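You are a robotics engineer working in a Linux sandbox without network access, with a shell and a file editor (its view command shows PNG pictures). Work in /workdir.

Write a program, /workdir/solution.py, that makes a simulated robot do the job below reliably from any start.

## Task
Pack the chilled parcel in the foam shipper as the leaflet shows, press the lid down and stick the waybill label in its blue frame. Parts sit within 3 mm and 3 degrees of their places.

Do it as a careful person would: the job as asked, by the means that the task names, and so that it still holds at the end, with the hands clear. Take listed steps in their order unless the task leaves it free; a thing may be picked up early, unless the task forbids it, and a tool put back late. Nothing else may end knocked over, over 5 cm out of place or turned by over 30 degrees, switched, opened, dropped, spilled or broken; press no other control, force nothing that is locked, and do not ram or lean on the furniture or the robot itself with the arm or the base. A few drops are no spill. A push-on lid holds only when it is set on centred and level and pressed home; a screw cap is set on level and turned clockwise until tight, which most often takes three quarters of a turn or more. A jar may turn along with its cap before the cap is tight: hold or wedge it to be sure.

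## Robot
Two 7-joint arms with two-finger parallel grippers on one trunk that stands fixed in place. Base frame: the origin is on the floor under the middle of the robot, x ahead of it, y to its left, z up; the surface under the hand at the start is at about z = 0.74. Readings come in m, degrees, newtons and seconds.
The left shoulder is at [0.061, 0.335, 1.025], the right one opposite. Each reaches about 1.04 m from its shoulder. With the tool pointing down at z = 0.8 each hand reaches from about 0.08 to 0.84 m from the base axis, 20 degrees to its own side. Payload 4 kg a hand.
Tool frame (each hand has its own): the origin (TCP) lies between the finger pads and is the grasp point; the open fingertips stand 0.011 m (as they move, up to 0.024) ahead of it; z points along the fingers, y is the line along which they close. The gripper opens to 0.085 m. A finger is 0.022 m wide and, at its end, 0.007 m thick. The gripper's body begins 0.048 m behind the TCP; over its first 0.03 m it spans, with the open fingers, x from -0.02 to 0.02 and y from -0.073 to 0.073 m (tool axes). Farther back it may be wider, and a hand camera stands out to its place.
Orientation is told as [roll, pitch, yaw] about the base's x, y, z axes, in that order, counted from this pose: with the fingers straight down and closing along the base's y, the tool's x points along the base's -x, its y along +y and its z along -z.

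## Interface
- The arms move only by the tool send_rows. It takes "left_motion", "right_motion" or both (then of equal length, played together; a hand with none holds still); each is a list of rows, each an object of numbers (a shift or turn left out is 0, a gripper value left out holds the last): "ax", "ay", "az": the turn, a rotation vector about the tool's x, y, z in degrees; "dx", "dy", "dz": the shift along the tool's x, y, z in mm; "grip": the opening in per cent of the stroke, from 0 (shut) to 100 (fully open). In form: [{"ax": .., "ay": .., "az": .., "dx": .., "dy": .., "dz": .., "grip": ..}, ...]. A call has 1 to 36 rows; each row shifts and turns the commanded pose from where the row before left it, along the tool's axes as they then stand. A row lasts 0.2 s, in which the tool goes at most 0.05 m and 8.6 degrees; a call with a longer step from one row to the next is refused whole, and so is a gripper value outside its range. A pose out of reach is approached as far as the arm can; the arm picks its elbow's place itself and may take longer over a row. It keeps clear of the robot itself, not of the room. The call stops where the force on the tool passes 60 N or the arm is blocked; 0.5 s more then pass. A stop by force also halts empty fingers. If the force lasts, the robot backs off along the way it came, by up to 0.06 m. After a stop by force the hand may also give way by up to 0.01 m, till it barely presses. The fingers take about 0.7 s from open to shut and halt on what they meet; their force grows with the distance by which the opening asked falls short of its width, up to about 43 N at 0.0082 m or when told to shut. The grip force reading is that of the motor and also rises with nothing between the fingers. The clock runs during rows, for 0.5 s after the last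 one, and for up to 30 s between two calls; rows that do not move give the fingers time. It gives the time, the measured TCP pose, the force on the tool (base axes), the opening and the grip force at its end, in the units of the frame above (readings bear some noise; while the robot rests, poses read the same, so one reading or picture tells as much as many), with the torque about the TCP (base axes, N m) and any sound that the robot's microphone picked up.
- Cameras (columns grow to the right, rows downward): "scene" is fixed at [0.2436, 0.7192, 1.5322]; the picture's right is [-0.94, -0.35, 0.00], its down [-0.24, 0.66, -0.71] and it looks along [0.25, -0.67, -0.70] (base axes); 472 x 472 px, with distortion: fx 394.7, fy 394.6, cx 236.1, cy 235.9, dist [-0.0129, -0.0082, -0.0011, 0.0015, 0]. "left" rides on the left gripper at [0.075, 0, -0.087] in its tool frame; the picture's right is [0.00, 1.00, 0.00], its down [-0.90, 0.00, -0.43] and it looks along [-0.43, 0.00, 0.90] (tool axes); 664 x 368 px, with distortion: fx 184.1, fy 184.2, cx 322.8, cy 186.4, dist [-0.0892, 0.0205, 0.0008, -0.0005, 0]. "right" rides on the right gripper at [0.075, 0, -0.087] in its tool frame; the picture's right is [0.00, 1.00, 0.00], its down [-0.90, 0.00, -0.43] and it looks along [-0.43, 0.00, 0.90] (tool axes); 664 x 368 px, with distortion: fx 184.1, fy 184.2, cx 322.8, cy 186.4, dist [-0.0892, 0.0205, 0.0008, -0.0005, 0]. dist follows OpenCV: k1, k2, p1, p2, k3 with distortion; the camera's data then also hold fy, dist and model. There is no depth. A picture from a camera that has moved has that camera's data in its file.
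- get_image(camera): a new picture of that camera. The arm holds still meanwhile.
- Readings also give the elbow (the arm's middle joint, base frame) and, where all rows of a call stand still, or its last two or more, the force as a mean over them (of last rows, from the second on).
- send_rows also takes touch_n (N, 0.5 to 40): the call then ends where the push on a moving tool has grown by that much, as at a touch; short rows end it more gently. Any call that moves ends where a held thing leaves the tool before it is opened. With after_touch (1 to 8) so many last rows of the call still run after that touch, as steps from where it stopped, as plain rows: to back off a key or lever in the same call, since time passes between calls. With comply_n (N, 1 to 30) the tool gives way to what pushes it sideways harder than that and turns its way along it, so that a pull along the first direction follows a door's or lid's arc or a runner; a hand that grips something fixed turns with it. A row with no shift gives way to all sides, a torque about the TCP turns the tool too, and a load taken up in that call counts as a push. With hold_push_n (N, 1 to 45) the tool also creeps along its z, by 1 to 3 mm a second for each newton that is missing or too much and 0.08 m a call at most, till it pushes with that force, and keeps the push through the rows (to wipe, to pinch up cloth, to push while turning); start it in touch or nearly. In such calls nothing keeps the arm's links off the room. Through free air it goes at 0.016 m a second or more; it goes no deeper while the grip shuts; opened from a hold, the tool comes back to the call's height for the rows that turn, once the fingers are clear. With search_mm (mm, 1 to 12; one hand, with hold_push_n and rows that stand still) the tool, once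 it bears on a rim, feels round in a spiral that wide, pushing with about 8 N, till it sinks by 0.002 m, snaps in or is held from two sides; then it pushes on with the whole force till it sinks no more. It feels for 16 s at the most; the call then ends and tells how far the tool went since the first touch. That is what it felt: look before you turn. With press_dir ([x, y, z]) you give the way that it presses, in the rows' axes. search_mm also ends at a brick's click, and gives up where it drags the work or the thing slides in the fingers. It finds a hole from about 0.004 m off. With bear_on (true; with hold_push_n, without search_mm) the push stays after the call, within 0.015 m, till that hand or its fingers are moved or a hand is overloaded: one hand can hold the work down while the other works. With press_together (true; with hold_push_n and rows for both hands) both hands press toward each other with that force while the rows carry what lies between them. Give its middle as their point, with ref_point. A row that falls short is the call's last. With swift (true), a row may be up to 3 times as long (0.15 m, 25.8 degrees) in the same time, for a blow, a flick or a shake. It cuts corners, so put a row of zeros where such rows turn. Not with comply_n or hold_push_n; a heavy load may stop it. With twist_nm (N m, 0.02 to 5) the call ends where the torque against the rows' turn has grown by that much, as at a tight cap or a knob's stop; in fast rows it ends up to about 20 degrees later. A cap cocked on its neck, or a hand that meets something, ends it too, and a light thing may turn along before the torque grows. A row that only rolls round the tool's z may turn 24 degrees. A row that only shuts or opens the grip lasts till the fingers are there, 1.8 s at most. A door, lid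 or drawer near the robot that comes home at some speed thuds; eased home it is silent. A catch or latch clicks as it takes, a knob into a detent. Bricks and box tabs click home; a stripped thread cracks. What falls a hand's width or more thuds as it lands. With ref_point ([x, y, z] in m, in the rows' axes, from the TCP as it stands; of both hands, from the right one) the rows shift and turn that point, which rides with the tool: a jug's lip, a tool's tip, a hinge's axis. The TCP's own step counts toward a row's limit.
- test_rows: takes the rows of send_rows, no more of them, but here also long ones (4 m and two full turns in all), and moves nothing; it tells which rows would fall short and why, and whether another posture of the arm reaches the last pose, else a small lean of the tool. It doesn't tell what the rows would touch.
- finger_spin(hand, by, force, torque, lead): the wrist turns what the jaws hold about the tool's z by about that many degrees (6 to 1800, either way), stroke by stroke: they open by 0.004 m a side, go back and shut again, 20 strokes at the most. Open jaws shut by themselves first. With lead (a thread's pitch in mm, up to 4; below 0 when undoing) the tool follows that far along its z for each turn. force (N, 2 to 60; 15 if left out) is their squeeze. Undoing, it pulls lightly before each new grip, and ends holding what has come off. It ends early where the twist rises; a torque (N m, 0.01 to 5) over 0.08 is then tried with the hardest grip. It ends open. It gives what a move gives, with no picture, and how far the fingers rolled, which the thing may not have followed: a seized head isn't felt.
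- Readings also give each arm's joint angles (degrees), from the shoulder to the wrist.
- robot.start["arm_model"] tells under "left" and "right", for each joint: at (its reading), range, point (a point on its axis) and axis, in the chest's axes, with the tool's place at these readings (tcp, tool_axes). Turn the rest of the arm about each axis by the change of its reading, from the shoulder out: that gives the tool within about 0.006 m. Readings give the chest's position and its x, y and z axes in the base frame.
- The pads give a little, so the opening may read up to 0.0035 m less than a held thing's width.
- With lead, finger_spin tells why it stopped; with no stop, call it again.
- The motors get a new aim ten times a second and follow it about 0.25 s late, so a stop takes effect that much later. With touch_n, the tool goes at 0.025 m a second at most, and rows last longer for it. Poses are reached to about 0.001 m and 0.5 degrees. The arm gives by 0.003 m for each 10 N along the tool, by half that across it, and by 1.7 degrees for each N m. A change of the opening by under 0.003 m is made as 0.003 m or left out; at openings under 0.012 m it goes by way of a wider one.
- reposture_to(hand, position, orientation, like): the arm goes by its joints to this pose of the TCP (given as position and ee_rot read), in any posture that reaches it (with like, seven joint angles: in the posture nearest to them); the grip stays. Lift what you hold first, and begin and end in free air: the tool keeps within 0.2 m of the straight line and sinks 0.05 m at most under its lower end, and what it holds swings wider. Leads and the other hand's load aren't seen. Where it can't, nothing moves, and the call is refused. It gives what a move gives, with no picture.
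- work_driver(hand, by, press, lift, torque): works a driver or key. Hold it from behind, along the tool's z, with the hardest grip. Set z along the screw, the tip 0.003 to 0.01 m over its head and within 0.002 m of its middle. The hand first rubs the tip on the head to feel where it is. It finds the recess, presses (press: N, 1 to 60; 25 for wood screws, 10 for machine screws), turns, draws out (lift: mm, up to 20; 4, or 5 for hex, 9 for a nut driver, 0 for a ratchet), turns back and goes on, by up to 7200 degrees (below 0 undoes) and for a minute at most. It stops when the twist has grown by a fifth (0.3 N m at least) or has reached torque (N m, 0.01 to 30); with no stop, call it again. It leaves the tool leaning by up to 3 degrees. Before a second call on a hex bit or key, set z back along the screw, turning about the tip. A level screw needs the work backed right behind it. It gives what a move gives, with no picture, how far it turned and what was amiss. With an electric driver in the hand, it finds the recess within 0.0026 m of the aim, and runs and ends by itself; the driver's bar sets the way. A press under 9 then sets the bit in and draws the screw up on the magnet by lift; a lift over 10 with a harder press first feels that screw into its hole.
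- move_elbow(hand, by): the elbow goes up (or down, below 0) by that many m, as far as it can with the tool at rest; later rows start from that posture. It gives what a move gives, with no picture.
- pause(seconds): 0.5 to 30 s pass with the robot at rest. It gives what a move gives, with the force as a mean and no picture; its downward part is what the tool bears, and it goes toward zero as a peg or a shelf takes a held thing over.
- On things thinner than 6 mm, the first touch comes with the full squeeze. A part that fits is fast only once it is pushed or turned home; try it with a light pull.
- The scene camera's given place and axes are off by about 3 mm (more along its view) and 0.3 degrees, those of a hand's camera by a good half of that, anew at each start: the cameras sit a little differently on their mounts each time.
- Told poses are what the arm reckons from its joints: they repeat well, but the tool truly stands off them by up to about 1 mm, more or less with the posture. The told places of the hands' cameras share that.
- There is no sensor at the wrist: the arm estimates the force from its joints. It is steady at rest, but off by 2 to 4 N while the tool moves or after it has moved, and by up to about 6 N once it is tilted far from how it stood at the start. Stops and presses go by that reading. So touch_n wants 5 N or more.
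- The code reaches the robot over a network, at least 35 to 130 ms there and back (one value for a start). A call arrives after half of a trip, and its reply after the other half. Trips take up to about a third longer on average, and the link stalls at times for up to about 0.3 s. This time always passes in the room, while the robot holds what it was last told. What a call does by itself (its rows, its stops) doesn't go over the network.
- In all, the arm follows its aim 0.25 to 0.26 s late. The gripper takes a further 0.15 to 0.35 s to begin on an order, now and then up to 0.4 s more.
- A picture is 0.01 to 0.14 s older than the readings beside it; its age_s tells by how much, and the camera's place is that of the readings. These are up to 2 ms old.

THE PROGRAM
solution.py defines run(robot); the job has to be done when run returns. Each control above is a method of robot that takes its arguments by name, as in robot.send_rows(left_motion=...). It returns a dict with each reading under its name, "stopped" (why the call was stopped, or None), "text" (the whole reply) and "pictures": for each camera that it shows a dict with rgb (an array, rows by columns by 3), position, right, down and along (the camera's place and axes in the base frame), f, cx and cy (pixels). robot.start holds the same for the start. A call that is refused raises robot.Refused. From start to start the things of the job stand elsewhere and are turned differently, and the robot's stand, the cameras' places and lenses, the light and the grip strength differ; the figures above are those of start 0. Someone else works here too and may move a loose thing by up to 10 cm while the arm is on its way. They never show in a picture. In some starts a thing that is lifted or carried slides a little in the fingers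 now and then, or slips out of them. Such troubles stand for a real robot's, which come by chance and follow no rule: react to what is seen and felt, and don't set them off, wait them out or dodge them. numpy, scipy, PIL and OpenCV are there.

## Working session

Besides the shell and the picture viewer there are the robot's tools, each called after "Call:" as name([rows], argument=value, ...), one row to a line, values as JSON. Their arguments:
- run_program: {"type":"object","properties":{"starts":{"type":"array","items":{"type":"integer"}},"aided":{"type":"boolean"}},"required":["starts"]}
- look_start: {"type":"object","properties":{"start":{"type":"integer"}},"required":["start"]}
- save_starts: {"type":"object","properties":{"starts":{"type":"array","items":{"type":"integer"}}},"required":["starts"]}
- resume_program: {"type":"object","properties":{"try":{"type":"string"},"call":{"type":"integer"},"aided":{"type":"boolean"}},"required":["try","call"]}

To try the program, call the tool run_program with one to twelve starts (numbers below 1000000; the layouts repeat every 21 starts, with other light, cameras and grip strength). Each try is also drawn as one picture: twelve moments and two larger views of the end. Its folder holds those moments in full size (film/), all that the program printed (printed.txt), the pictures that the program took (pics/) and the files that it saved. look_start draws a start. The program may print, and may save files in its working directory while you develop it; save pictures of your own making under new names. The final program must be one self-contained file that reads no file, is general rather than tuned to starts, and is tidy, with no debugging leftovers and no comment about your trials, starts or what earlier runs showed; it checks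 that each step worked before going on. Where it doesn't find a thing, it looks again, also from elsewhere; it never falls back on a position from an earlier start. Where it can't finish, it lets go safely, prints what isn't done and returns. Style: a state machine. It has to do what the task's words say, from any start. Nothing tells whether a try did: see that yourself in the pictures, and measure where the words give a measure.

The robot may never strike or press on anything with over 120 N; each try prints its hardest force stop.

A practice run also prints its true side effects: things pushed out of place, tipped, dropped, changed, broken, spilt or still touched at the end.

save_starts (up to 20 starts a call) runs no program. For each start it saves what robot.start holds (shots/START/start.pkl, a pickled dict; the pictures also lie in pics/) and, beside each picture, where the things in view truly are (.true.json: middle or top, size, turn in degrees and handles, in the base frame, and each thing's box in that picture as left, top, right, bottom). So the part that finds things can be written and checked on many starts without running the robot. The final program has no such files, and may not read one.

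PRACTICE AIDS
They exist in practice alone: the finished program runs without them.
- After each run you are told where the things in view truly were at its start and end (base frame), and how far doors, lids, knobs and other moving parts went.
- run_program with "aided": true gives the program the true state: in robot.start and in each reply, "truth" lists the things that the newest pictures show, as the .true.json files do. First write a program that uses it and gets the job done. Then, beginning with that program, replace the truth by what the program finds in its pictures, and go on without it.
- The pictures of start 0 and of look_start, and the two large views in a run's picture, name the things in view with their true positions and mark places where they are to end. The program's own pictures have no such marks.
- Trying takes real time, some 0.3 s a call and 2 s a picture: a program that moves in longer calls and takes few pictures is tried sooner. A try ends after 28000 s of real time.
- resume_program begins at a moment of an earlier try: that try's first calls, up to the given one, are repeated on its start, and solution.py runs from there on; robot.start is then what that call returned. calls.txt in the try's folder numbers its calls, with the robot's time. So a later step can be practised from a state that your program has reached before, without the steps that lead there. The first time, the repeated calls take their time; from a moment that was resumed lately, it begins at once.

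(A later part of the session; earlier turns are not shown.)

```bash
cd /workdir && wc -l src/*.py && cat src/p00_head.py src/p05_const.py src/p10_geom.py src/p45_room.py src/p50_arm.py
```

```text
   11 src/p00_head.py
   12 src/p05_const.py
   87 src/p10_geom.py
   73 src/p20_kin.py
   40 src/p25_hand.py
  101 src/p30_view.py
  195 src/p35_fit.py
  125 src/p40_kinds.py
   73 src/p45_room.py
  190 src/p50_arm.py
  133 src/p60_plan.py
   94 src/p65_label.py
  467 src/p70_job.py
 1601 total
"""Pack the chilled parcel: dividers, bottles, ice bricks, lid and waybill label."""
import functools
import itertools

import cv2
import numpy as np
from scipy import ndimage, spatial
from scipy.spatial.transform import Rotation

UP = np.array([0.0, 0.0, 1.0])
HANDS, SIDES = ("left", "right"), (-1, 1)
# Sizes in metres. A thing's origin is the middle of its underside, its x its long level axis.
TABLE = 0.740
SHIPPER_HALF = (0.1365, 0.078)          # outside of the shipper and of the lid
CAVITY_HALF = (0.119, 0.0605)
CROSS_WALL = 0.093                      # the walls between the bottles' bay and the brick pockets
FLOOR, WALL_TOP, LEDGE, LIP, CAPS = 0.015, 0.042, 0.054, 0.063, 0.093
LID_TOP, HANDLE_TOP = 0.0555, 0.074
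HANDLE_AT, HANDLE_HALF = 0.101, (0.011, 0.035)
FRAME_HALF, FRAME_LINE = (0.0745, 0.0555), 0.004
LABEL_HALF, LABEL_LEVEL = (0.065, 0.046), 0.0755
RACK_HALF, RACK_TOP, RACK_SLOTS = (0.099, 0.058), 0.005, (-0.026, 0.012, 0.050)
FULL_OPENING = 0.085


# ---------------------------------------------------------------- geometry

def unit(v):
    v = np.asarray(v, float)
    return v / np.linalg.norm(v, axis=-1, keepdims=True)


def turn(axis, degrees):
    """Rotation matrix of a turn about an axis."""
    return Rotation.from_rotvec(unit(axis) * degrees, degrees=True).as_matrix()


def turn_vector(R):
    """Rotation vector of a matrix, in degrees."""
    return Rotation.from_matrix(R).as_rotvec(degrees=True)


def heading(degrees):
    return np.array([np.cos(np.radians(degrees)), np.sin(np.radians(degrees)), 0.0])


def bearing(v):
    return float(np.degrees(np.arctan2(v[1], v[0])))


def wrap(degrees, period=360.0):
    return (degrees + period / 2) % period - period / 2


class Pose:
    """A rigid frame: its origin p and its axes, the columns of R."""

    def __init__(self, p=(0, 0, 0), R=None):
        self.p = np.array(p, float)
        self.R = np.eye(3) if R is None else np.array(R, float)

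    @staticmethod
    def flat(x, y, z, yaw):
        return Pose((x, y, z), turn(UP, yaw))

    def __matmul__(self, other):
        return Pose(self.p + self.R @ other.p, self.R @ other.R)

    def inv(self):
        return Pose(-self.R.T @ self.p, self.R.T)

    def at(self, points):
        """Own coordinates to outer ones."""
        return np.asarray(points, float) @ self.R.T + self.p

    def local(self, points):
        """Outer coordinates to own ones."""
        return (np.asarray(points, float) - self.p) @ self.R

    def moved(self, shift):
        return Pose(self.p + shift, self.R)

    def raised(self, height):
        return self.moved(UP * height)

    def at_height(self, z):
        return self.raised(z - self.p[2])

    def nudged(self, step):
        """Shifted by step[:3] and turned by step[3:] (radians) about its origin, in outer axes."""
        return Pose(self.p + step[:3], Rotation.from_rotvec(step[3:6]).as_matrix() @ self.R)

    def angle_to(self, other):
        return float(np.linalg.norm(turn_vector(self.R.T @ other.R)))

    @property
    def yaw(self):
        return bearing(self.R[:, 0])

    @property
    def tilt(self):
        return float(np.degrees(np.arccos(np.clip(self.R[2, 2], -1, 1))))


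def hand_axes(camera_side, pitch=0.0, lean=0.0):
    """Tool axes: fingers down with the camera toward the bearing camera_side, then swung toward the
    camera's side by pitch (about the closing line) and toward the tool's y by lean."""
    x = heading(camera_side)
    R = np.column_stack([x, np.cross(-UP, x), -UP])
    return R @ turn((0, 1, 0), pitch) @ turn((-1, 0, 0), lean)


# ---------------------------------------------------------------- the room

class Thing:
    """A thing of the job where it was last seen; `place` is its place in the shipper once it is packed."""

    def __init__(self, kind, pose):
        self.kind, self.pose, self.place = kind, pose, None


LEAFLET = Body((0.215, 0.05), 0, 0.31, (0.045, -0.05))
LEAFLET_FOOT = Pose((0, -0.064, 0), turn((1, 0, 0), 30))
NEXT_STATIONS = [Body((0.25, 0.2), 0, 0.10, (-0.73, 0.08)), Body((0.2, 0.1), 0, 0.27, (-0.78, -0.17)),
                 Body((0.2, 0.3), 0, 0.09, (0.85, 0.1))]
BACK_WALL = Body((1.0, 0.1), 0, 1.0, (0, -0.35))
TABLE_TOP = Body((2.0, 2.0), TABLE - 0.1, TABLE)
TRUNK = Body((0.13, 0.42), 0, 1.15)
DISPENSER = Body((0.060, 0.059), -LABEL_LEVEL, 0, (0.019, 0))


class Room:
    """What stands on the table. The fixed furniture is placed from the divider rack, whose y faces the robot."""

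    def __init__(self):
        self.things, self.dispenser = [], None

    def all(self, kind):
        return [thing for thing in self.things if thing.kind is kind]

    def one(self, kind):
        return next(iter(self.all(kind)), None)

    def loose(self, kind):
        return [thing for thing in self.all(kind) if not thing.place]

    def at(self, place):
        return next((thing for thing in self.things if thing.place is place), None)

    def in_shipper(self, pose):
        return bool((np.abs(self.one(SHIPPER).pose.local(pose.p)[:2]) < SHIPPER_HALF).all())

    def move(self, thing, pose):
        """Notes a thing's new pose. What is packed goes along with the shipper."""
        if thing.kind.period:
            spin = pose.yaw - thing.pose.yaw
            pose = pose @ Pose.flat(0, 0, 0, wrap(spin, thing.kind.period) - spin)
        if thing.kind is SHIPPER:
            for packed in self.things:
                if packed.place:
                    packed.pose = pose @ thing.pose.inv() @ packed.pose
        thing.pose = pose

    def obstacles(self, without=None):
        found = [(Pose(), [TABLE_TOP, TRUNK])] + [(t.pose, t.kind.bodies) for t in self.things if t is not without]
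        if self.dispenser:
            found.append((self.dispenser, [DISPENSER]))
        for rack in self.all(RACK):
            found += [(rack.pose @ LEAFLET_FOOT, [LEAFLET]), (rack.pose, NEXT_STATIONS + [BACK_WALL])]
        return found

    def gaps(self, points, without=None, heed=0.04):
        """The distances of these points from each obstacle that lies within `heed` of them."""
        gaps = [heed]
        for pose, bodies in self.obstacles(without):
            local = pose.local(points)
            low, high = local.min(0) - heed, local.max(0) + heed
            gaps += [body.distance(local).min() for body in bodies
                     if (body.centre + body.half > low).all() and (body.centre - body.half < high).all()]
        return np.array(gaps)

    def highest(self, without=None):
        return max([TABLE + 0.095] + [t.pose.p[2] + t.kind.height for t in self.things if t is not without])


# ---------------------------------------------------------------- the arms

DOWN = np.diag([-1.0, 1.0, -1.0])
HEADROOM = 0.02                         # between what is carried and the highest thing on the table


class Setback(Exception):
    """A step that didn't work out."""


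def between(a, b, step, twist=0.0):
    """Poses along the straight way from a to b, at most `step` apart, turning by `twist` about the vertical."""
    rest = turn_vector(a.R.T @ turn(UP, -twist) @ b.R)
    count = int(np.ceil(max(np.linalg.norm(b.p - a.p) / step, (abs(twist) + np.linalg.norm(rest)) / 8, 1)))
    return [Pose(a.p + (b.p - a.p) * t,
                 turn(UP, twist * t) @ a.R @ Rotation.from_rotvec(rest * t, degrees=True).as_matrix())
            for t in np.arange(1, count + 1) / count]


def rows(path):
    """The rows that lead from each pose to the next."""
    return [dict(zip(("dx", "dy", "dz", "ax", "ay", "az"), np.r_[1000 * a.local(b.p), turn_vector(a.R.T @ b.R)].tolist()))
            for a, b in zip(path, path[1:])]


class Link:
    """The robot's controls, and the newest readings."""

    def __init__(self, robot):
        self.robot, self.readings = robot, dict(robot.start)

    def call(self, control, **arguments):
        try:
            reply = getattr(self.robot, control)(**arguments)
        except self.robot.Refused as refusal:
            raise Setback(f"{control} was refused: {refusal}") from refusal
        self.readings.update(reply)
        return reply


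class Arm:
    """One arm with its camera. `aim` is the pose that it was last sent to."""

    def __init__(self, link, hand):
        self.link, self.hand = link, hand
        chest = Pose(link.readings["chest position"], np.array(link.readings["chest axes"]).T)
        self.kinematics = Kinematics(link.readings["arm_model"][hand], chest)
        self.aim, self.opening = self.pose, FULL_OPENING
        self.mount, self.gain, self.calibrated = Pose(), 1.0, False
        self.rest = Pose((0.42, 0.45 * self.kinematics.outward, 1.02), hand_axes(0))

    def reading(self, name):
        return self.link.readings[f"{self.hand}_{name}"]

    @property
    def pose(self):
        turned = Rotation.from_euler("xyz", self.reading("ee_rot"), degrees=True).as_matrix()
        return Pose(self.reading("position"), turned @ DOWN)

    @property
    def width(self):
        return self.reading("gripper_width")

    def is_at(self, pose, distance, angle):
        return np.linalg.norm(self.pose.p - pose.p) < distance and self.pose.angle_to(pose) < angle

    def follow(self, path, opening=None, **options):
        """Goes along the poses, one a row. Tells whether the hand came to the last one."""
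        path = [self.aim] + path + path[-1:]
        motion = rows(path)
        if opening is not None:
            motion[0]["grip"], self.opening = 100 * opening / FULL_OPENING, opening
        for first in range(0, len(motion), 36):
            part = motion[first:first + 36]
            reply = self.link.call("send_rows", **{self.hand + "_motion": part}, **options)
            self.aim = path[first + len(part)]
            came = not reply["stopped"] and self.is_at(self.aim, 0.012, 4)
            if not came or not self.is_at(self.aim, 0.0022, 1.2):
                self.aim = self.pose
            if not came:
                return False
        return True

    def can_follow(self, path):
        every = len(path) // 30 + 1
        motion = rows([self.aim] + path[every - 1::every] + path[-1:])
        return "fall short" not in self.link.robot.test_rows(**{self.hand + "_motion": motion})["text"]

    def line(self, goal, step=0.03, **options):
        return self.follow(between(self.aim, goal, step), **options)

    def go(self, goal, step=0.03, **options):
        if not self.line(goal, step, **options):
            raise Setback(f"the {self.hand} hand didn't get where it was sent")

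    def lift(self, height, step=0.03, **options):
        return self.line(self.within_reach(self.aim.raised(height)), step, **options)

    def settle(self, goal):
        """Takes out what the hand stands off the goal, and gives the aim at which it stands best."""
        for _ in range(3):
            off = goal.p - self.pose.p
            if np.hypot(*off[:2]) < 0.0008 and abs(off[2]) < 0.0012 and self.pose.angle_to(goal) < 0.6:
                break
            self.line(Pose(self.aim.p + 0.7 * off, goal.R))
        return self.aim

    def grip(self, opening):
        self.opening = opening
        self.link.call("send_rows", **{self.hand + "_motion": [{"grip": 100 * opening / FULL_OPENING}]})

    def reposture(self, goal):
        angles, _ = self.kinematics.posture(goal, 0.733)
        if angles is None:
            raise Setback(f"the {self.hand} arm can't reach there")
        orientation = Rotation.from_matrix(goal.R @ DOWN).as_euler("xyz", degrees=True)
        reply = self.link.call("reposture_to", hand=self.hand, position=goal.p.tolist(),
                               orientation=orientation.tolist(), like=angles.tolist())
        self.aim = goal if self.is_at(goal, 0.0022, 1.2) else self.pose
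        if reply["stopped"]:
            raise Setback(f"the {self.hand} arm was stopped")

    def within_reach(self, pose):
        """The pose, drawn in level toward the shoulder as far as the arm's length demands."""
        wrist = self.kinematics.wrist(pose)
        spare = np.sqrt(max(0.727 ** 2 - wrist[2] ** 2, 0)) - np.hypot(*wrist[:2])
        return pose.moved(min(spare, 0) * unit(wrist * [1, 1, 0]))

    def twist_to(self, goal):
        """The turn about the vertical to the goal that keeps the wrist's last joint within its range."""
        model = self.kinematics
        x, y, z, w = Rotation.from_matrix(goal.R @ self.aim.R.T).as_quat()
        twist = wrap(np.degrees(2 * np.arctan2(z, w)))
        angles, _ = model.posture(self.within_reach(goal), 0.733)
        if angles is None:
            return twist
        swing = wrap(bearing(model.wrist(goal)) - bearing(model.wrist(self.aim)))
        roll = swing + model.signs[6] * (self.reading("joint angles")[6] - angles[6])
        return roll + wrap(twist - roll)

    def route(self, first, last, twist, clearance):
        """The way across between two raised poses, bent where `clearance(pose)` finds too little room."""
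        routes = []
        for back, up in ((0, 0), (0.05, 0), (0.1, 0), (0.05, 0.05), (0.15, 0.05), (-0.08, 0.05)):
            a, b = (pose.moved(np.array([-back, 0, up])) for pose in (first, last))
            across = [first] + between(first, a, 0.04) + between(a, b, 0.046, twist) + between(b, last, 0.04)
            across = [self.within_reach(pose) for pose in across]
            routes.append((min(map(clearance, across)), across))
            if routes[-1][0] > 0.012:
                break
        return max(routes, key=lambda route: route[0])[1]

    def travel(self, goal, room, load=None, opening=None):
        """Goes up, across over everything on the table, and down to the goal."""
        shape, thing = hand_points(FULL_OPENING), load and load.thing
        if load:
            shape = np.vstack([shape, load.in_hand.at(thing.kind.corners)])
        level = room.highest(thing) + HEADROOM
        first, last = (pose.raised(max(0.0, level - pose.at(shape)[:, 2].min())) for pose in (self.aim, goal))
        near = self.twist_to(goal)
        for twist in (near, near - 360 * np.sign(near))[:1 + (abs(near) > 70)]:
            across = self.route(first, last, twist, lambda pose: room.gaps(pose.at(shape), thing).min())
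            corners = [self.aim] + across + [goal]
            path = [pose for a, b in zip(corners, corners[1:]) if np.linalg.norm(a.p - b.p) > 2e-4 or a.angle_to(b) > 0.1
                    for pose in between(a, b, 0.048 if b in across[1:] else 0.03)] or [goal]
            if self.can_follow(path):
                break
        else:
            self.line(self.within_reach(first.raised(0.05)))
            self.reposture(self.within_reach(last.raised(0.05)))
            path = between(self.aim, goal, 0.03)
        self.follow(path, opening)
        if self.link.readings["stopped"]:
            raise Setback(f"the {self.hand} arm was stopped on its way")
        if not self.is_at(goal, 0.0022, 1.2):
            self.go(goal)

    def retire(self, room):
        if not self.is_at(self.rest, 0.01, 5):
            self.travel(self.rest, room, opening=FULL_OPENING)

    def look(self, load=None):
        """A new view, without the fingers and what they carry."""
        view = View(self.link.robot.get_image(camera=self.hand)["pictures"][self.hand], self.mount, self.gain)
        view.hide_fingers(self.pose, self.width)
        if load:
            view.hide(load.held_corners())
        return view
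```

```bash
cd /workdir && cat src/p70_job.py
```

```text
# ---------------------------------------------------------------- the job

STOCK = {LID: 1, LABEL: 1, CHILLI: 4, HONEY: 2, BRICK: 4}
BENCH = (0.22, 0.96, -0.68, 0.60)
DIVIDERS = (LONG_DIVIDER, SHORT_DIVIDER)
ANYHOW = freedoms(("shift", (1, 0, 0), 0.005), ("shift", (0, 1, 0), 0.005), ("shift", UP, 0.008),
                  ("turn", UP, 3), ("turn", (1, 0, 0), 3), ("turn", (0, 1, 0), 3))
IN_SHIPPER = freedoms(("shift", (1, 0, 0), 0.002), ("shift", (0, 1, 0), 0.002), ("shift", UP, 0.01), ("turn", UP, 3))
MOST_SETBACKS = 14


def around(point, radius):
    return point[0] - radius, point[0] + radius, point[1] - radius, point[1] + radius


def apart(a, b):
    return float(np.hypot(*(a.p - b.p)[:2]))


def racked(rack, views):
    """Fits of the dividers that stand in a rack at this pose."""
    fits = [(kind, Fit(kind.shape, rack @ Pose((0, slot, RACK_TOP)), views, reaches=(4, 2, 2)))
            for kind, slot in zip((LONG_DIVIDER, SHORT_DIVIDER, SHORT_DIVIDER), RACK_SLOTS)]
    return [(kind, fit) for kind, fit in fits if fit.good(0.3)]


def spot_shipper(views, area):
    """The rough pose of the open shipper, which the lid resembles, or None."""
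    lids = [fit.pose for fit in LID.find(views, area) if fit.good(0.5)]
    spots = [pose for pose, score in SHIPPER.spot(views, area, 3)
             if score > 0.35 and not any(apart(pose, lid) < 0.08 for lid in lids)]
    return spots[0] if spots else None


class Job:
    """A state machine: each state is a method that does one step, checks it and gives the next state.
    A step that fails raises a Setback, which leads to the state `recover`."""

    def __init__(self, robot):
        self.link, self.room = Link(robot), Room()
        self.arms = [Arm(self.link, hand) for hand in HANDS]
        self.views = {}
        self.plan = self.label_plan = self.print = None
        self.lid_pressed = self.label_pressed = False
        self.setbacks = self.surveys = 0

    def run(self, state=None):
        state = state or self.survey
        while state:
            try:
                state = state()
            except Setback as setback:
                print(f"{state.__name__}: {setback}")
                self.setbacks += 1
                state = self.recover if self.setbacks <= MOST_SETBACKS else self.give_up

    def use(self, arm):
        """Puts the other arm out of the way."""
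        self.arms.sort(key=lambda other: other is not arm)
        self.arms[1].retire(self.room)

    # ---- finding things

    def survey(self):
        """Each arm looks over its half of the bench, each time from a little elsewhere."""
        shift = np.array([(0, 0), (-0.09, 0.07), (0.04, -0.07)][self.surveys % 3])
        self.surveys += 1
        for arm in sorted(self.arms, key=lambda arm: -abs(arm.pose.p[1])):
            if arm in self.views:
                continue
            self.use(arm)
            out, views = arm.kinematics.outward, []
            for x, y, side in ((0.56, 0.42, -90), (0.56, 0.18, -90), (0.58, 0.04, 0)):
                pose = Pose((x + shift[0], out * (y + shift[1]), 1.03), hand_axes(out * side))
                arm.travel(arm.within_reach(pose), self.room, opening=FULL_OPENING)
                views.append(arm.look())
            if not arm.calibrated:
                self.calibrate(arm, views)
            self.views[arm] = views
        return self.take_stock

    def calibrate(self, arm, views):
        """Takes the camera's colour cast from the table, and its mount error from close looks at the shipper."""
        gain = (TABLE_COLOUR / np.median(np.vstack([view.table_colours() for view in views]), 0)).astype(np.float32)
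        arm.gain = arm.gain * gain
        for view in views:
            view.rgb *= gain
        pose = spot_shipper(views, BENCH)
        if not pose:
            raise Setback("the shipper isn't in sight")
        for side, height in ((-60, 0.92), (10, 0.90), (100, 0.88)):
            axes = hand_axes(-arm.kinematics.outward * side)
            arm.travel(arm.within_reach(Pose(pose.p - 0.025 * axes[:, 0], axes).at_height(height)), self.room)
            views.append(arm.look())
        mount, pose = calibrate(views, SHIPPER.shape, pose, arm.mount)
        fits = [Fit(SHIPPER.shape, pose, [view], ON_LEVEL / 100, reaches=(2,)) for view in views]
        if any(fit.seen > 100 and fit.share < 0.5 for fit in fits) or not all(fit.good() for fit in fits[-3:]):
            raise Setback("the shipper's pictures don't agree")
        arm.mount, arm.calibrated = mount, True
        self.room.things = [Thing(SHIPPER, pose)]

    def take_stock(self):
        """Notes all things that aren't packed yet."""
        room, views, self.views = self.room, sum(self.views.values(), []), {}
        racks = [fit.pose if fit.pose.R[0, 1] < 0 else fit.pose @ Pose.flat(0, 0, 0, 180)
                 for fit in RACK.find(views, BENCH, 3)]
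        if racks and not room.one(RACK):
            room.things.append(Thing(RACK, max(racks, key=lambda pose: sum(fit.share for _, fit in racked(pose, views)))))
        if not room.one(RACK):
            raise Setback("the divider rack isn't in sight")
        room.things = [thing for thing in room.things if thing.place or thing.kind in (SHIPPER, RACK)]
        rack = room.one(RACK).pose
        room.things += [Thing(kind, fit.pose) for kind, fit in racked(rack, views)]
        area = (*BENCH[:2], rack.p[1] - 0.52, rack.p[1] + 0.58)
        for kind, count in STOCK.items():
            fits = [fit for fit in kind.find(views, area, count + 1) if not room.in_shipper(fit.pose)]
            room.things += [Thing(kind, fit.pose) for fit in fits[:count - len(room.all(kind))]]
        for label in room.loose(LABEL):
            room.dispenser = label.pose = label.pose if label.pose.R[0, 0] > 0 else label.pose @ Pose.flat(0, 0, 0, 180)
        return self.choose

    def locate(self, thing, views, radius=0.14):
        """Notes where these views show the thing and its like nearby. Tells whether they show the thing."""
        kind, room = thing.kind, self.room
        if kind in DIVIDERS or room.in_shipper(thing.pose):
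            fit = Fit(kind.shape, thing.pose, views, reaches=(6, 3, 2))
            if fit.good():
                room.move(thing, fit.pose)
            return fit.good()
        loose = room.loose(kind)
        fits = [fit for fit in kind.find(views, around(thing.pose.p, radius), len(loose) + 1, [thing.pose])
                if fit.good() and not room.in_shipper(fit.pose)]
        for other, fit in sorted(itertools.product(loose, fits), key=lambda pair: apart(pair[0].pose, pair[1].pose)):
            if other in loose and fit in fits and apart(other.pose, fit.pose) < (1.5 * radius if other is thing else 0.02):
                room.move(other, fit.pose)
                loose.remove(other)
                fits.remove(fit)
        return thing not in loose

    def sight_shipper(self, view):
        """Notes where this view shows the shipper, or its lid once that is on. Tells whether it is about where it was."""
        shipper = self.room.one(SHIPPER)
        top = self.room.at(PACKING[-1]) or shipper
        fit = Fit(top.kind.shape, top.pose, [view], reaches=(7, 4, 2, 2))
        if fit.good():
            self.room.move(shipper, fit.pose @ top.pose.inv() @ shipper.pose)
        return fit.good()

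    def look_round(self, spot, load=None):
        """Two views of a spot from above, with the working arm."""
        arm, views = self.arms[0], []
        ahead = bearing(spot - arm.kinematics.shoulder)
        for side in sorted((ahead - 45, ahead + 45), key=lambda side: -heading(side) @ arm.aim.R[:, 0]):
            pose = Pose(spot - 0.12 * heading(side), hand_axes(side, 0 if load else 20)).at_height(1.0)
            arm.travel(arm.within_reach(pose), self.room, load)
            views.append(arm.look(load))
        return views

    def seek(self):
        """Looks for a thing that was moved or has fallen."""
        thing = self.plan.thing
        if not self.locate(thing, self.look_round(thing.pose.p), 0.2):
            self.room.things.remove(thing)
        return self.choose

    def seek_shipper(self):
        room, load = self.room, self.plan if self.holding() else None
        shipper = room.one(SHIPPER)
        top, area = room.at(PACKING[-1]) or shipper, around(shipper.pose.p, 0.16)
        views = self.look_round(shipper.pose.p, load)
        fits = top.kind.find(views, area, base=top.pose.p[2])
        if not fits or not fits[0].good():
            raise Setback("the shipper isn't in sight")
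        room.move(shipper, fits[0].pose.at_height(TABLE))
        return self.carry if load else self.choose

    # ---- packing

    def choose(self):
        """Picks the next step of the leaflet."""
        room, shipper, self.plan = self.room, self.room.one(SHIPPER), None
        place = next((place for place in PACKING if not room.at(place)), None)
        if not place:
            if not self.lid_pressed:
                return self.press_lid
            if room.at(LABEL_PLACE):
                return self.finish if self.label_pressed else self.press_label
            return self.sight_label if room.one(LABEL) else self.look_again
        loose = sorted(room.loose(place.kind), key=lambda thing: apart(thing.pose, shipper.pose))
        target = shipper.pose @ place.pose
        plans = itertools.chain((best_plan(room, self.arms, thing, GRASPS[thing.kind], target, place) for thing in loose),
                                (staging_plan(room, self.arms, thing, target) for thing in loose))
        self.plan = next(filter(None, plans), None)
        return self.approach if self.plan else self.look_again

    def look_again(self):
        return self.survey if self.surveys < 5 else self.give_up

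    def approach(self):
        plan, arm = self.plan, self.plan.arm
        self.use(arm)
        planned = plan.thing.pose
        arm.travel(arm.within_reach(plan.pick().raised(plan.grasp.depth + 0.018)), self.room, opening=plan.grasp.opening)
        if not self.locate(plan.thing, [arm.look()]):
            raise Setback(f"the {plan.thing.kind.name} isn't where it was")
        if apart(planned, plan.thing.pose) > 0.008 or planned.angle_to(plan.thing.pose) > 8:
            return self.choose
        return self.take

    def take(self):
        plan, arm = self.plan, self.plan.arm
        pick = plan.pick()
        arm.go(pick.raised(plan.grasp.depth + 0.005))
        if not arm.line(pick, 0.005, touch_n=10):
            raise Setback("the fingers met something")
        arm.settle(pick)
        arm.grip(0)
        if plan.thing.kind is LID:
            arm.follow([arm.aim])
        if not self.holding():
            raise Setback(f"the fingers missed the {plan.thing.kind.name}")
        if not plan.grasp.tipped.tilt:
            plan.note_hold(arm.pose)
        arm.line(arm.aim.moved((plan.thing.pose @ plan.grasp.tipped).R[:, 2] * 0.02), 0.007)
        return self.carry

    def holding(self):
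        plan = self.plan
        if not plan or plan.arm.opening > 0:
            return False
        if plan.thing.kind is LID:
            return 0.03 < plan.arm.width < 0.075
        return max(-0.005, -0.5 * plan.grasp.width) < plan.arm.width - plan.grasp.width < 0.003

    def carry(self):
        plan, arm, room = self.plan, self.plan.arm, self.room
        above = plan.put(room).raised(room.highest(plan.thing) + HEADROOM - plan.target(room).p[2])
        if plan.thing.kind is LID:
            across = above.R[:, 1] * np.sign(above.R[:, 1] @ (plan.pick().p - above.p) or 1)
            above = above.moved(0.14 * across)
        arm.travel(arm.within_reach(above), room, plan)
        if not self.holding():
            raise Setback(f"the {plan.thing.kind.name} has slipped out")
        view = arm.look()
        self.check_hold(view)
        view.hide(plan.held_corners())
        if plan.place.packed and not self.sight_shipper(view):
            return self.seek_shipper
        return self.set_lid if plan.thing.kind is LID else self.insert

    def check_hold(self, view):
        """Notes how the thing sits in the fingers if it has slid."""
        plan, tool = self.plan, self.plan.arm.pose
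        held, (x, y, _) = tool @ plan.in_hand, tool.R.T
        free = freedoms(("shift", x, 0.002), ("shift", y, 0.001), ("shift", UP, 0.008), ("turn", y, 6))
        free[-1, :3] = np.cross(free[-1, 3:], held.p - tool.p)
        fit = max((Fit(plan.held_kind().shape, held.raised(-sunk), [view], free, reaches=(6, 4, 2, 2))
                   for sunk in (0, 0.008, 0.016)), key=lambda fit: round(fit.share, 1))
        if fit.good(0.7) and fit.pose.angle_to(held) > 5:
            plan.in_hand = tool.inv() @ fit.pose
        elif fit.good(0.7) and held.p[2] - fit.pose.p[2] > 0.004:
            plan.in_hand = tool.inv() @ held.at_height(fit.pose.p[2])

    def line_up(self, entry):
        """Brings the held thing over its place and down to the entry. Gives by how much the aim must lead."""
        arm = self.plan.arm
        if apart(arm.aim, entry) > 0.004 or arm.aim.angle_to(entry) > 2:
            arm.go(arm.within_reach(entry.at_height(max(arm.aim.p[2], entry.p[2] + 0.015))))
        if not arm.line(entry, 0.005, touch_n=8):
            raise Setback("it met something above its place")
        return arm.settle(entry).p - entry.p

    def insert(self):
        plan, arm, room = self.plan, self.plan.arm, self.room
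        put, bias = plan.put(room), room.one(SHIPPER).pose.R @ plan.place.bias
        rim = TABLE + LIP - plan.target(room).p[2] if plan.place.packed else 0.0
        put = put.moved(self.line_up(put.moved(bias).raised(rim + 0.005)))
        corners = [arm.aim]
        if plan.place.packed:
            corners += [put.moved(bias).raised(rim - 0.006), put.raised(rim - 0.012), put.raised(0.006)]
        path = [pose for a, b in zip(corners, corners[1:]) for pose in between(a, b, 0.004)]
        arm.follow(path + between(corners[-1], put.raised(-0.01), 0.002), touch_n=8)
        if not self.holding() or arm.pose.p[2] > put.p[2] + 0.012:
            raise Setback(f"the {plan.thing.kind.name} doesn't go in")
        return self.let_go

    def set_lid(self):
        """A squeezed lid is too narrow for the shipper: it is set on the bottles' caps and sinks as it is let go."""
        plan, arm = self.plan, self.plan.arm
        put, end = plan.put(self.room), plan.target(self.room).R[:, 0] * np.sign(plan.grasp.tool.p[0])
        put = put.moved(-0.0007 * end)
        put = put.moved(self.line_up(put.raised(CAPS - LEDGE + 0.008)))
        arm.line(put.raised(CAPS - LEDGE + 0.001 if plan.held_kind() is SQUEEZED_LID else 0.0), 0.003, touch_n=8)
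        return self.let_go

    def let_go(self):
        plan, arm, room = self.plan, self.plan.arm, self.room
        plan.thing.pose = plan.target(room)
        plan.thing.place = plan.place if plan.place.packed else None
        arm.grip(plan.grasp.release)
        clear = arm.aim.raised(plan.grasp.depth + 0.008)
        above = arm.within_reach(clear.at_height(room.highest() + 0.06))
        arm.follow(between(arm.aim, clear, 0.012) + between(clear, above, 0.03))
        arm.grip(FULL_OPENING)
        return self.inspect_lid if plan.thing.kind is LID else self.inspect

    def inspect(self):
        plan, view = self.plan, self.plan.arm.look()
        self.sight_shipper(view)
        fit = Fit(plan.thing.kind.shape, plan.thing.pose, [view], IN_SHIPPER, reaches=(6, 3, 2))
        return self.choose

    def inspect_lid(self):
        arm, lid = self.arms[0], self.room.one(LID)
        axes = hand_axes(bearing(arm.aim.R[:, 0]))
        arm.go(arm.within_reach(Pose(lid.pose.p - 0.03 * axes[:, 0], axes).at_height(0.95)), opening=FULL_OPENING)
        view = arm.look()
        fit = Fit(LID.shape, lid.pose, [view], ANYHOW, reaches=(8, 4, 2, 2))
        proud = fit.pose.at(slab(SHIPPER_HALF, 0, 0))[:, 2].max() - lid.pose.p[2]
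        if fit.good(0.7) and proud < 0.005 and apart(fit.pose, lid.pose) < (0.012 if self.lid_pressed else 0.005):
            self.sight_shipper(view)
            return self.choose
        lid.place, lid.pose, self.lid_pressed = None, Pose.flat(*fit.pose.p, fit.pose.yaw), False
        raise Setback("the lid isn't seated")

    def press(self, spots, forces):
        """Presses straight down on each spot of the lid with the shut fingertips."""
        room, options = self.room, []
        for arm, side in itertools.product(self.arms, range(0, 360, 30)):
            pads = [Pose(spot + UP * tip_ahead(0), hand_axes(room.one(LID).pose.yaw + side)) for spot in spots]
            cost = sum(effort(room, arm, pad.raised(0.02), 0.0, None) for pad in pads) / len(pads)
            options.append((cost + self.arms.index(arm) + arm.aim.angle_to(pads[0]) / 90 + (side % 90 > 0), arm, pads))
        _, arm, pads = min(options, key=lambda option: option[0])
        self.use(arm)
        arm.travel(pads[0].raised(0.03), room, opening=0)
        for pad, force in zip(pads, forces):
            over = pad.at_height(max(arm.aim.p[2], pad.p[2] + 0.012))
            arm.follow(between(arm.aim, over, 0.04) + between(over, pad.raised(0.002), 0.008))
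            arm.follow([arm.aim] * 9, hold_push_n=force)
            firm = arm.reading("contact_force")[2] > 0.6 * force and -0.025 < arm.pose.p[2] - pad.p[2] < 0.006
            arm.line(arm.aim.at_height(pad.p[2] + 0.035), 0.015)
            if not firm:
                raise Setback("the fingers found nothing firm to press")

    def press_lid(self):
        self.press(self.room.one(LID).pose.at([(x, 0, LID_TOP) for x in (0, 0.06, -0.06)]), (35, 18, 18))
        self.lid_pressed = True
        return self.inspect_lid

    # ---- the label

    def sight_label(self):
        """Finds the label on its feeder and learns its print."""
        room, label = self.room, self.room.one(LABEL)
        arm = min(self.arms, key=lambda arm: np.linalg.norm(arm.kinematics.shoulder - label.pose.p))
        self.use(arm)
        arm.travel(arm.within_reach(label.pose @ Pose((-0.09, 0, 0.06), hand_axes(0, 30))), room, opening=FULL_OPENING)
        view = arm.look()
        if not self.locate(label, [view]):
            room.things.remove(label)
            raise Setback("the label isn't on its feeder")
        moved, room.dispenser = apart(label.pose, room.dispenser) > 0.015, label.pose
        if moved:
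            return self.sight_label
        self.print, self.label_plan = Print(view, label.pose), label_plan(room, self.arms)
        if not self.label_plan:
            raise Setback("the label can't be reached")
        return self.pinch_label

    def pinch_label(self):
        room, arm, label = self.room, self.label_plan.arm, self.room.one(LABEL)
        pinch = label.pose @ self.label_plan.pinch
        before = pinch.moved(-0.03 * label.pose.R[:, 0])
        self.use(arm)
        arm.travel(before, room, opening=LABEL_OPENING)
        if not arm.line(pinch, 0.006, touch_n=10):
            raise Setback("the fingers met the feeder")
        arm.settle(pinch)
        arm.grip(0)
        if arm.width > 0.003:
            raise Setback("the fingers caught the feeder")
        arm.go(pinch.raised(0.03), 0.005)
        arm.go(arm.within_reach(before.raised(0.17)), 0.015)
        return self.lay_label

    def lay_label(self):
        """One hand lays the label in the frame and shifts it as the other hand's camera tells."""
        room, plan, arm = self.room, self.label_plan, self.label_plan.arm
        watcher = self.arms[1]
        arm.travel(plan.frame(room) @ plan.laying[0].raised(0.025), room)
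        post = lookout(room, watcher, plan.frame(room).at([0.035, 0, 0]), [plan.frame(room) @ pose for pose in plan.laying[::4]])
        if post:
            watcher.travel(post, room, opening=FULL_OPENING)
            self.sight_shipper(watcher.look())
        shift = Pose()
        for _ in range(4):
            path = [plan.frame(room) @ shift @ pose for pose in plan.laying]
            if not arm.follow(between(arm.aim, path[0], 0.015) + path[1:]):
                raise Setback("the label didn't come down")
            view = (watcher if post else arm).look()
            self.sight_shipper(view)
            pose, score = self.print.match(view, plan.frame(room), 0.012)
            dlog('label', score, np.round(1000 * plan.frame(room).local(pose.p), 1), round(wrap(pose.yaw - plan.frame(room).yaw), 1))
            p2, s2 = self.print.match(arm.look(), plan.frame(room), 0.012); dlog('own', s2, np.round(1000 * plan.frame(room).local(p2.p), 1), round(wrap(p2.yaw - plan.frame(room).yaw), 1))
            if score < 0.5:
                raise Setback("the label isn't seen on the lid")
            error = plan.frame(room).inv() @ pose
            if np.linalg.norm(error.p) < 0.0014 and abs(error.yaw) < 1.2:
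                break
            shift = error.inv() @ shift
            arm.follow(path[-2::-1])
        else:
            raise Setback("the label doesn't come to lie in its frame")
        return self.release_label

    def release_label(self):
        room, arm, label = self.room, self.label_plan.arm, self.room.one(LABEL)
        label.pose, label.place = self.label_plan.frame(room), LABEL_PLACE
        arm.grip(0.012)
        arm.line(arm.aim.moved(-0.04 * arm.aim.R[:, 2]), 0.005)
        arm.lift(0.06)
        pose, score = self.print.match(self.arms[1].look(), label.pose)
        dlog('label', score, np.round(1000 * label.pose.local(pose.p), 1), round(wrap(pose.yaw - label.pose.yaw), 1))
        self.arms.reverse()
        return self.choose

    def press_label(self):
        label = self.room.one(LABEL).pose
        self.press(label.at([(x, y, 0) for x in (0, 0.026, 0.052, -0.026, -0.052) for y in (0, 0.034, -0.034)]),
                   itertools.repeat(12))
        self.label_pressed = True
        return self.choose

    def finish(self):
        arm, label = self.arms[0], self.room.one(LABEL)
        axes = hand_axes(bearing(arm.aim.R[:, 0]), 30)
        arm.travel(Pose(label.pose.p - 0.09 * unit(axes[:, 0] * [1, 1, 0]) + 0.08 * UP, axes), self.room, opening=FULL_OPENING)
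        view = arm.look()
        self.sight_shipper(view)
        pose, score = self.print.match(view, label.pose)
        dlog('label', score, np.round(1000 * label.pose.local(pose.p), 1), round(wrap(pose.yaw - label.pose.yaw), 1))
        return None

    # ---- when a step has failed

    def recover(self):
        arm, plan = self.arms[0], self.plan
        if self.holding():
            arm.lift(max(0.02, self.room.highest(plan.thing) + HEADROOM - plan.held_corners()[:, 2].min()))
            return self.carry
        if plan:
            arm.grip(plan.grasp.opening)
        arm.lift(max(0.02, 0.95 - arm.aim.p[2]))
        arm.grip(FULL_OPENING)
        if not all(arm.calibrated for arm in self.arms) or not self.room.one(RACK):
            return self.survey
        self.link.robot.get_image(camera="scene")
        return self.seek if plan and not plan.thing.place else self.choose

    def give_up(self):
        print("gave up")


def run(robot):
    Job(robot).run()
```

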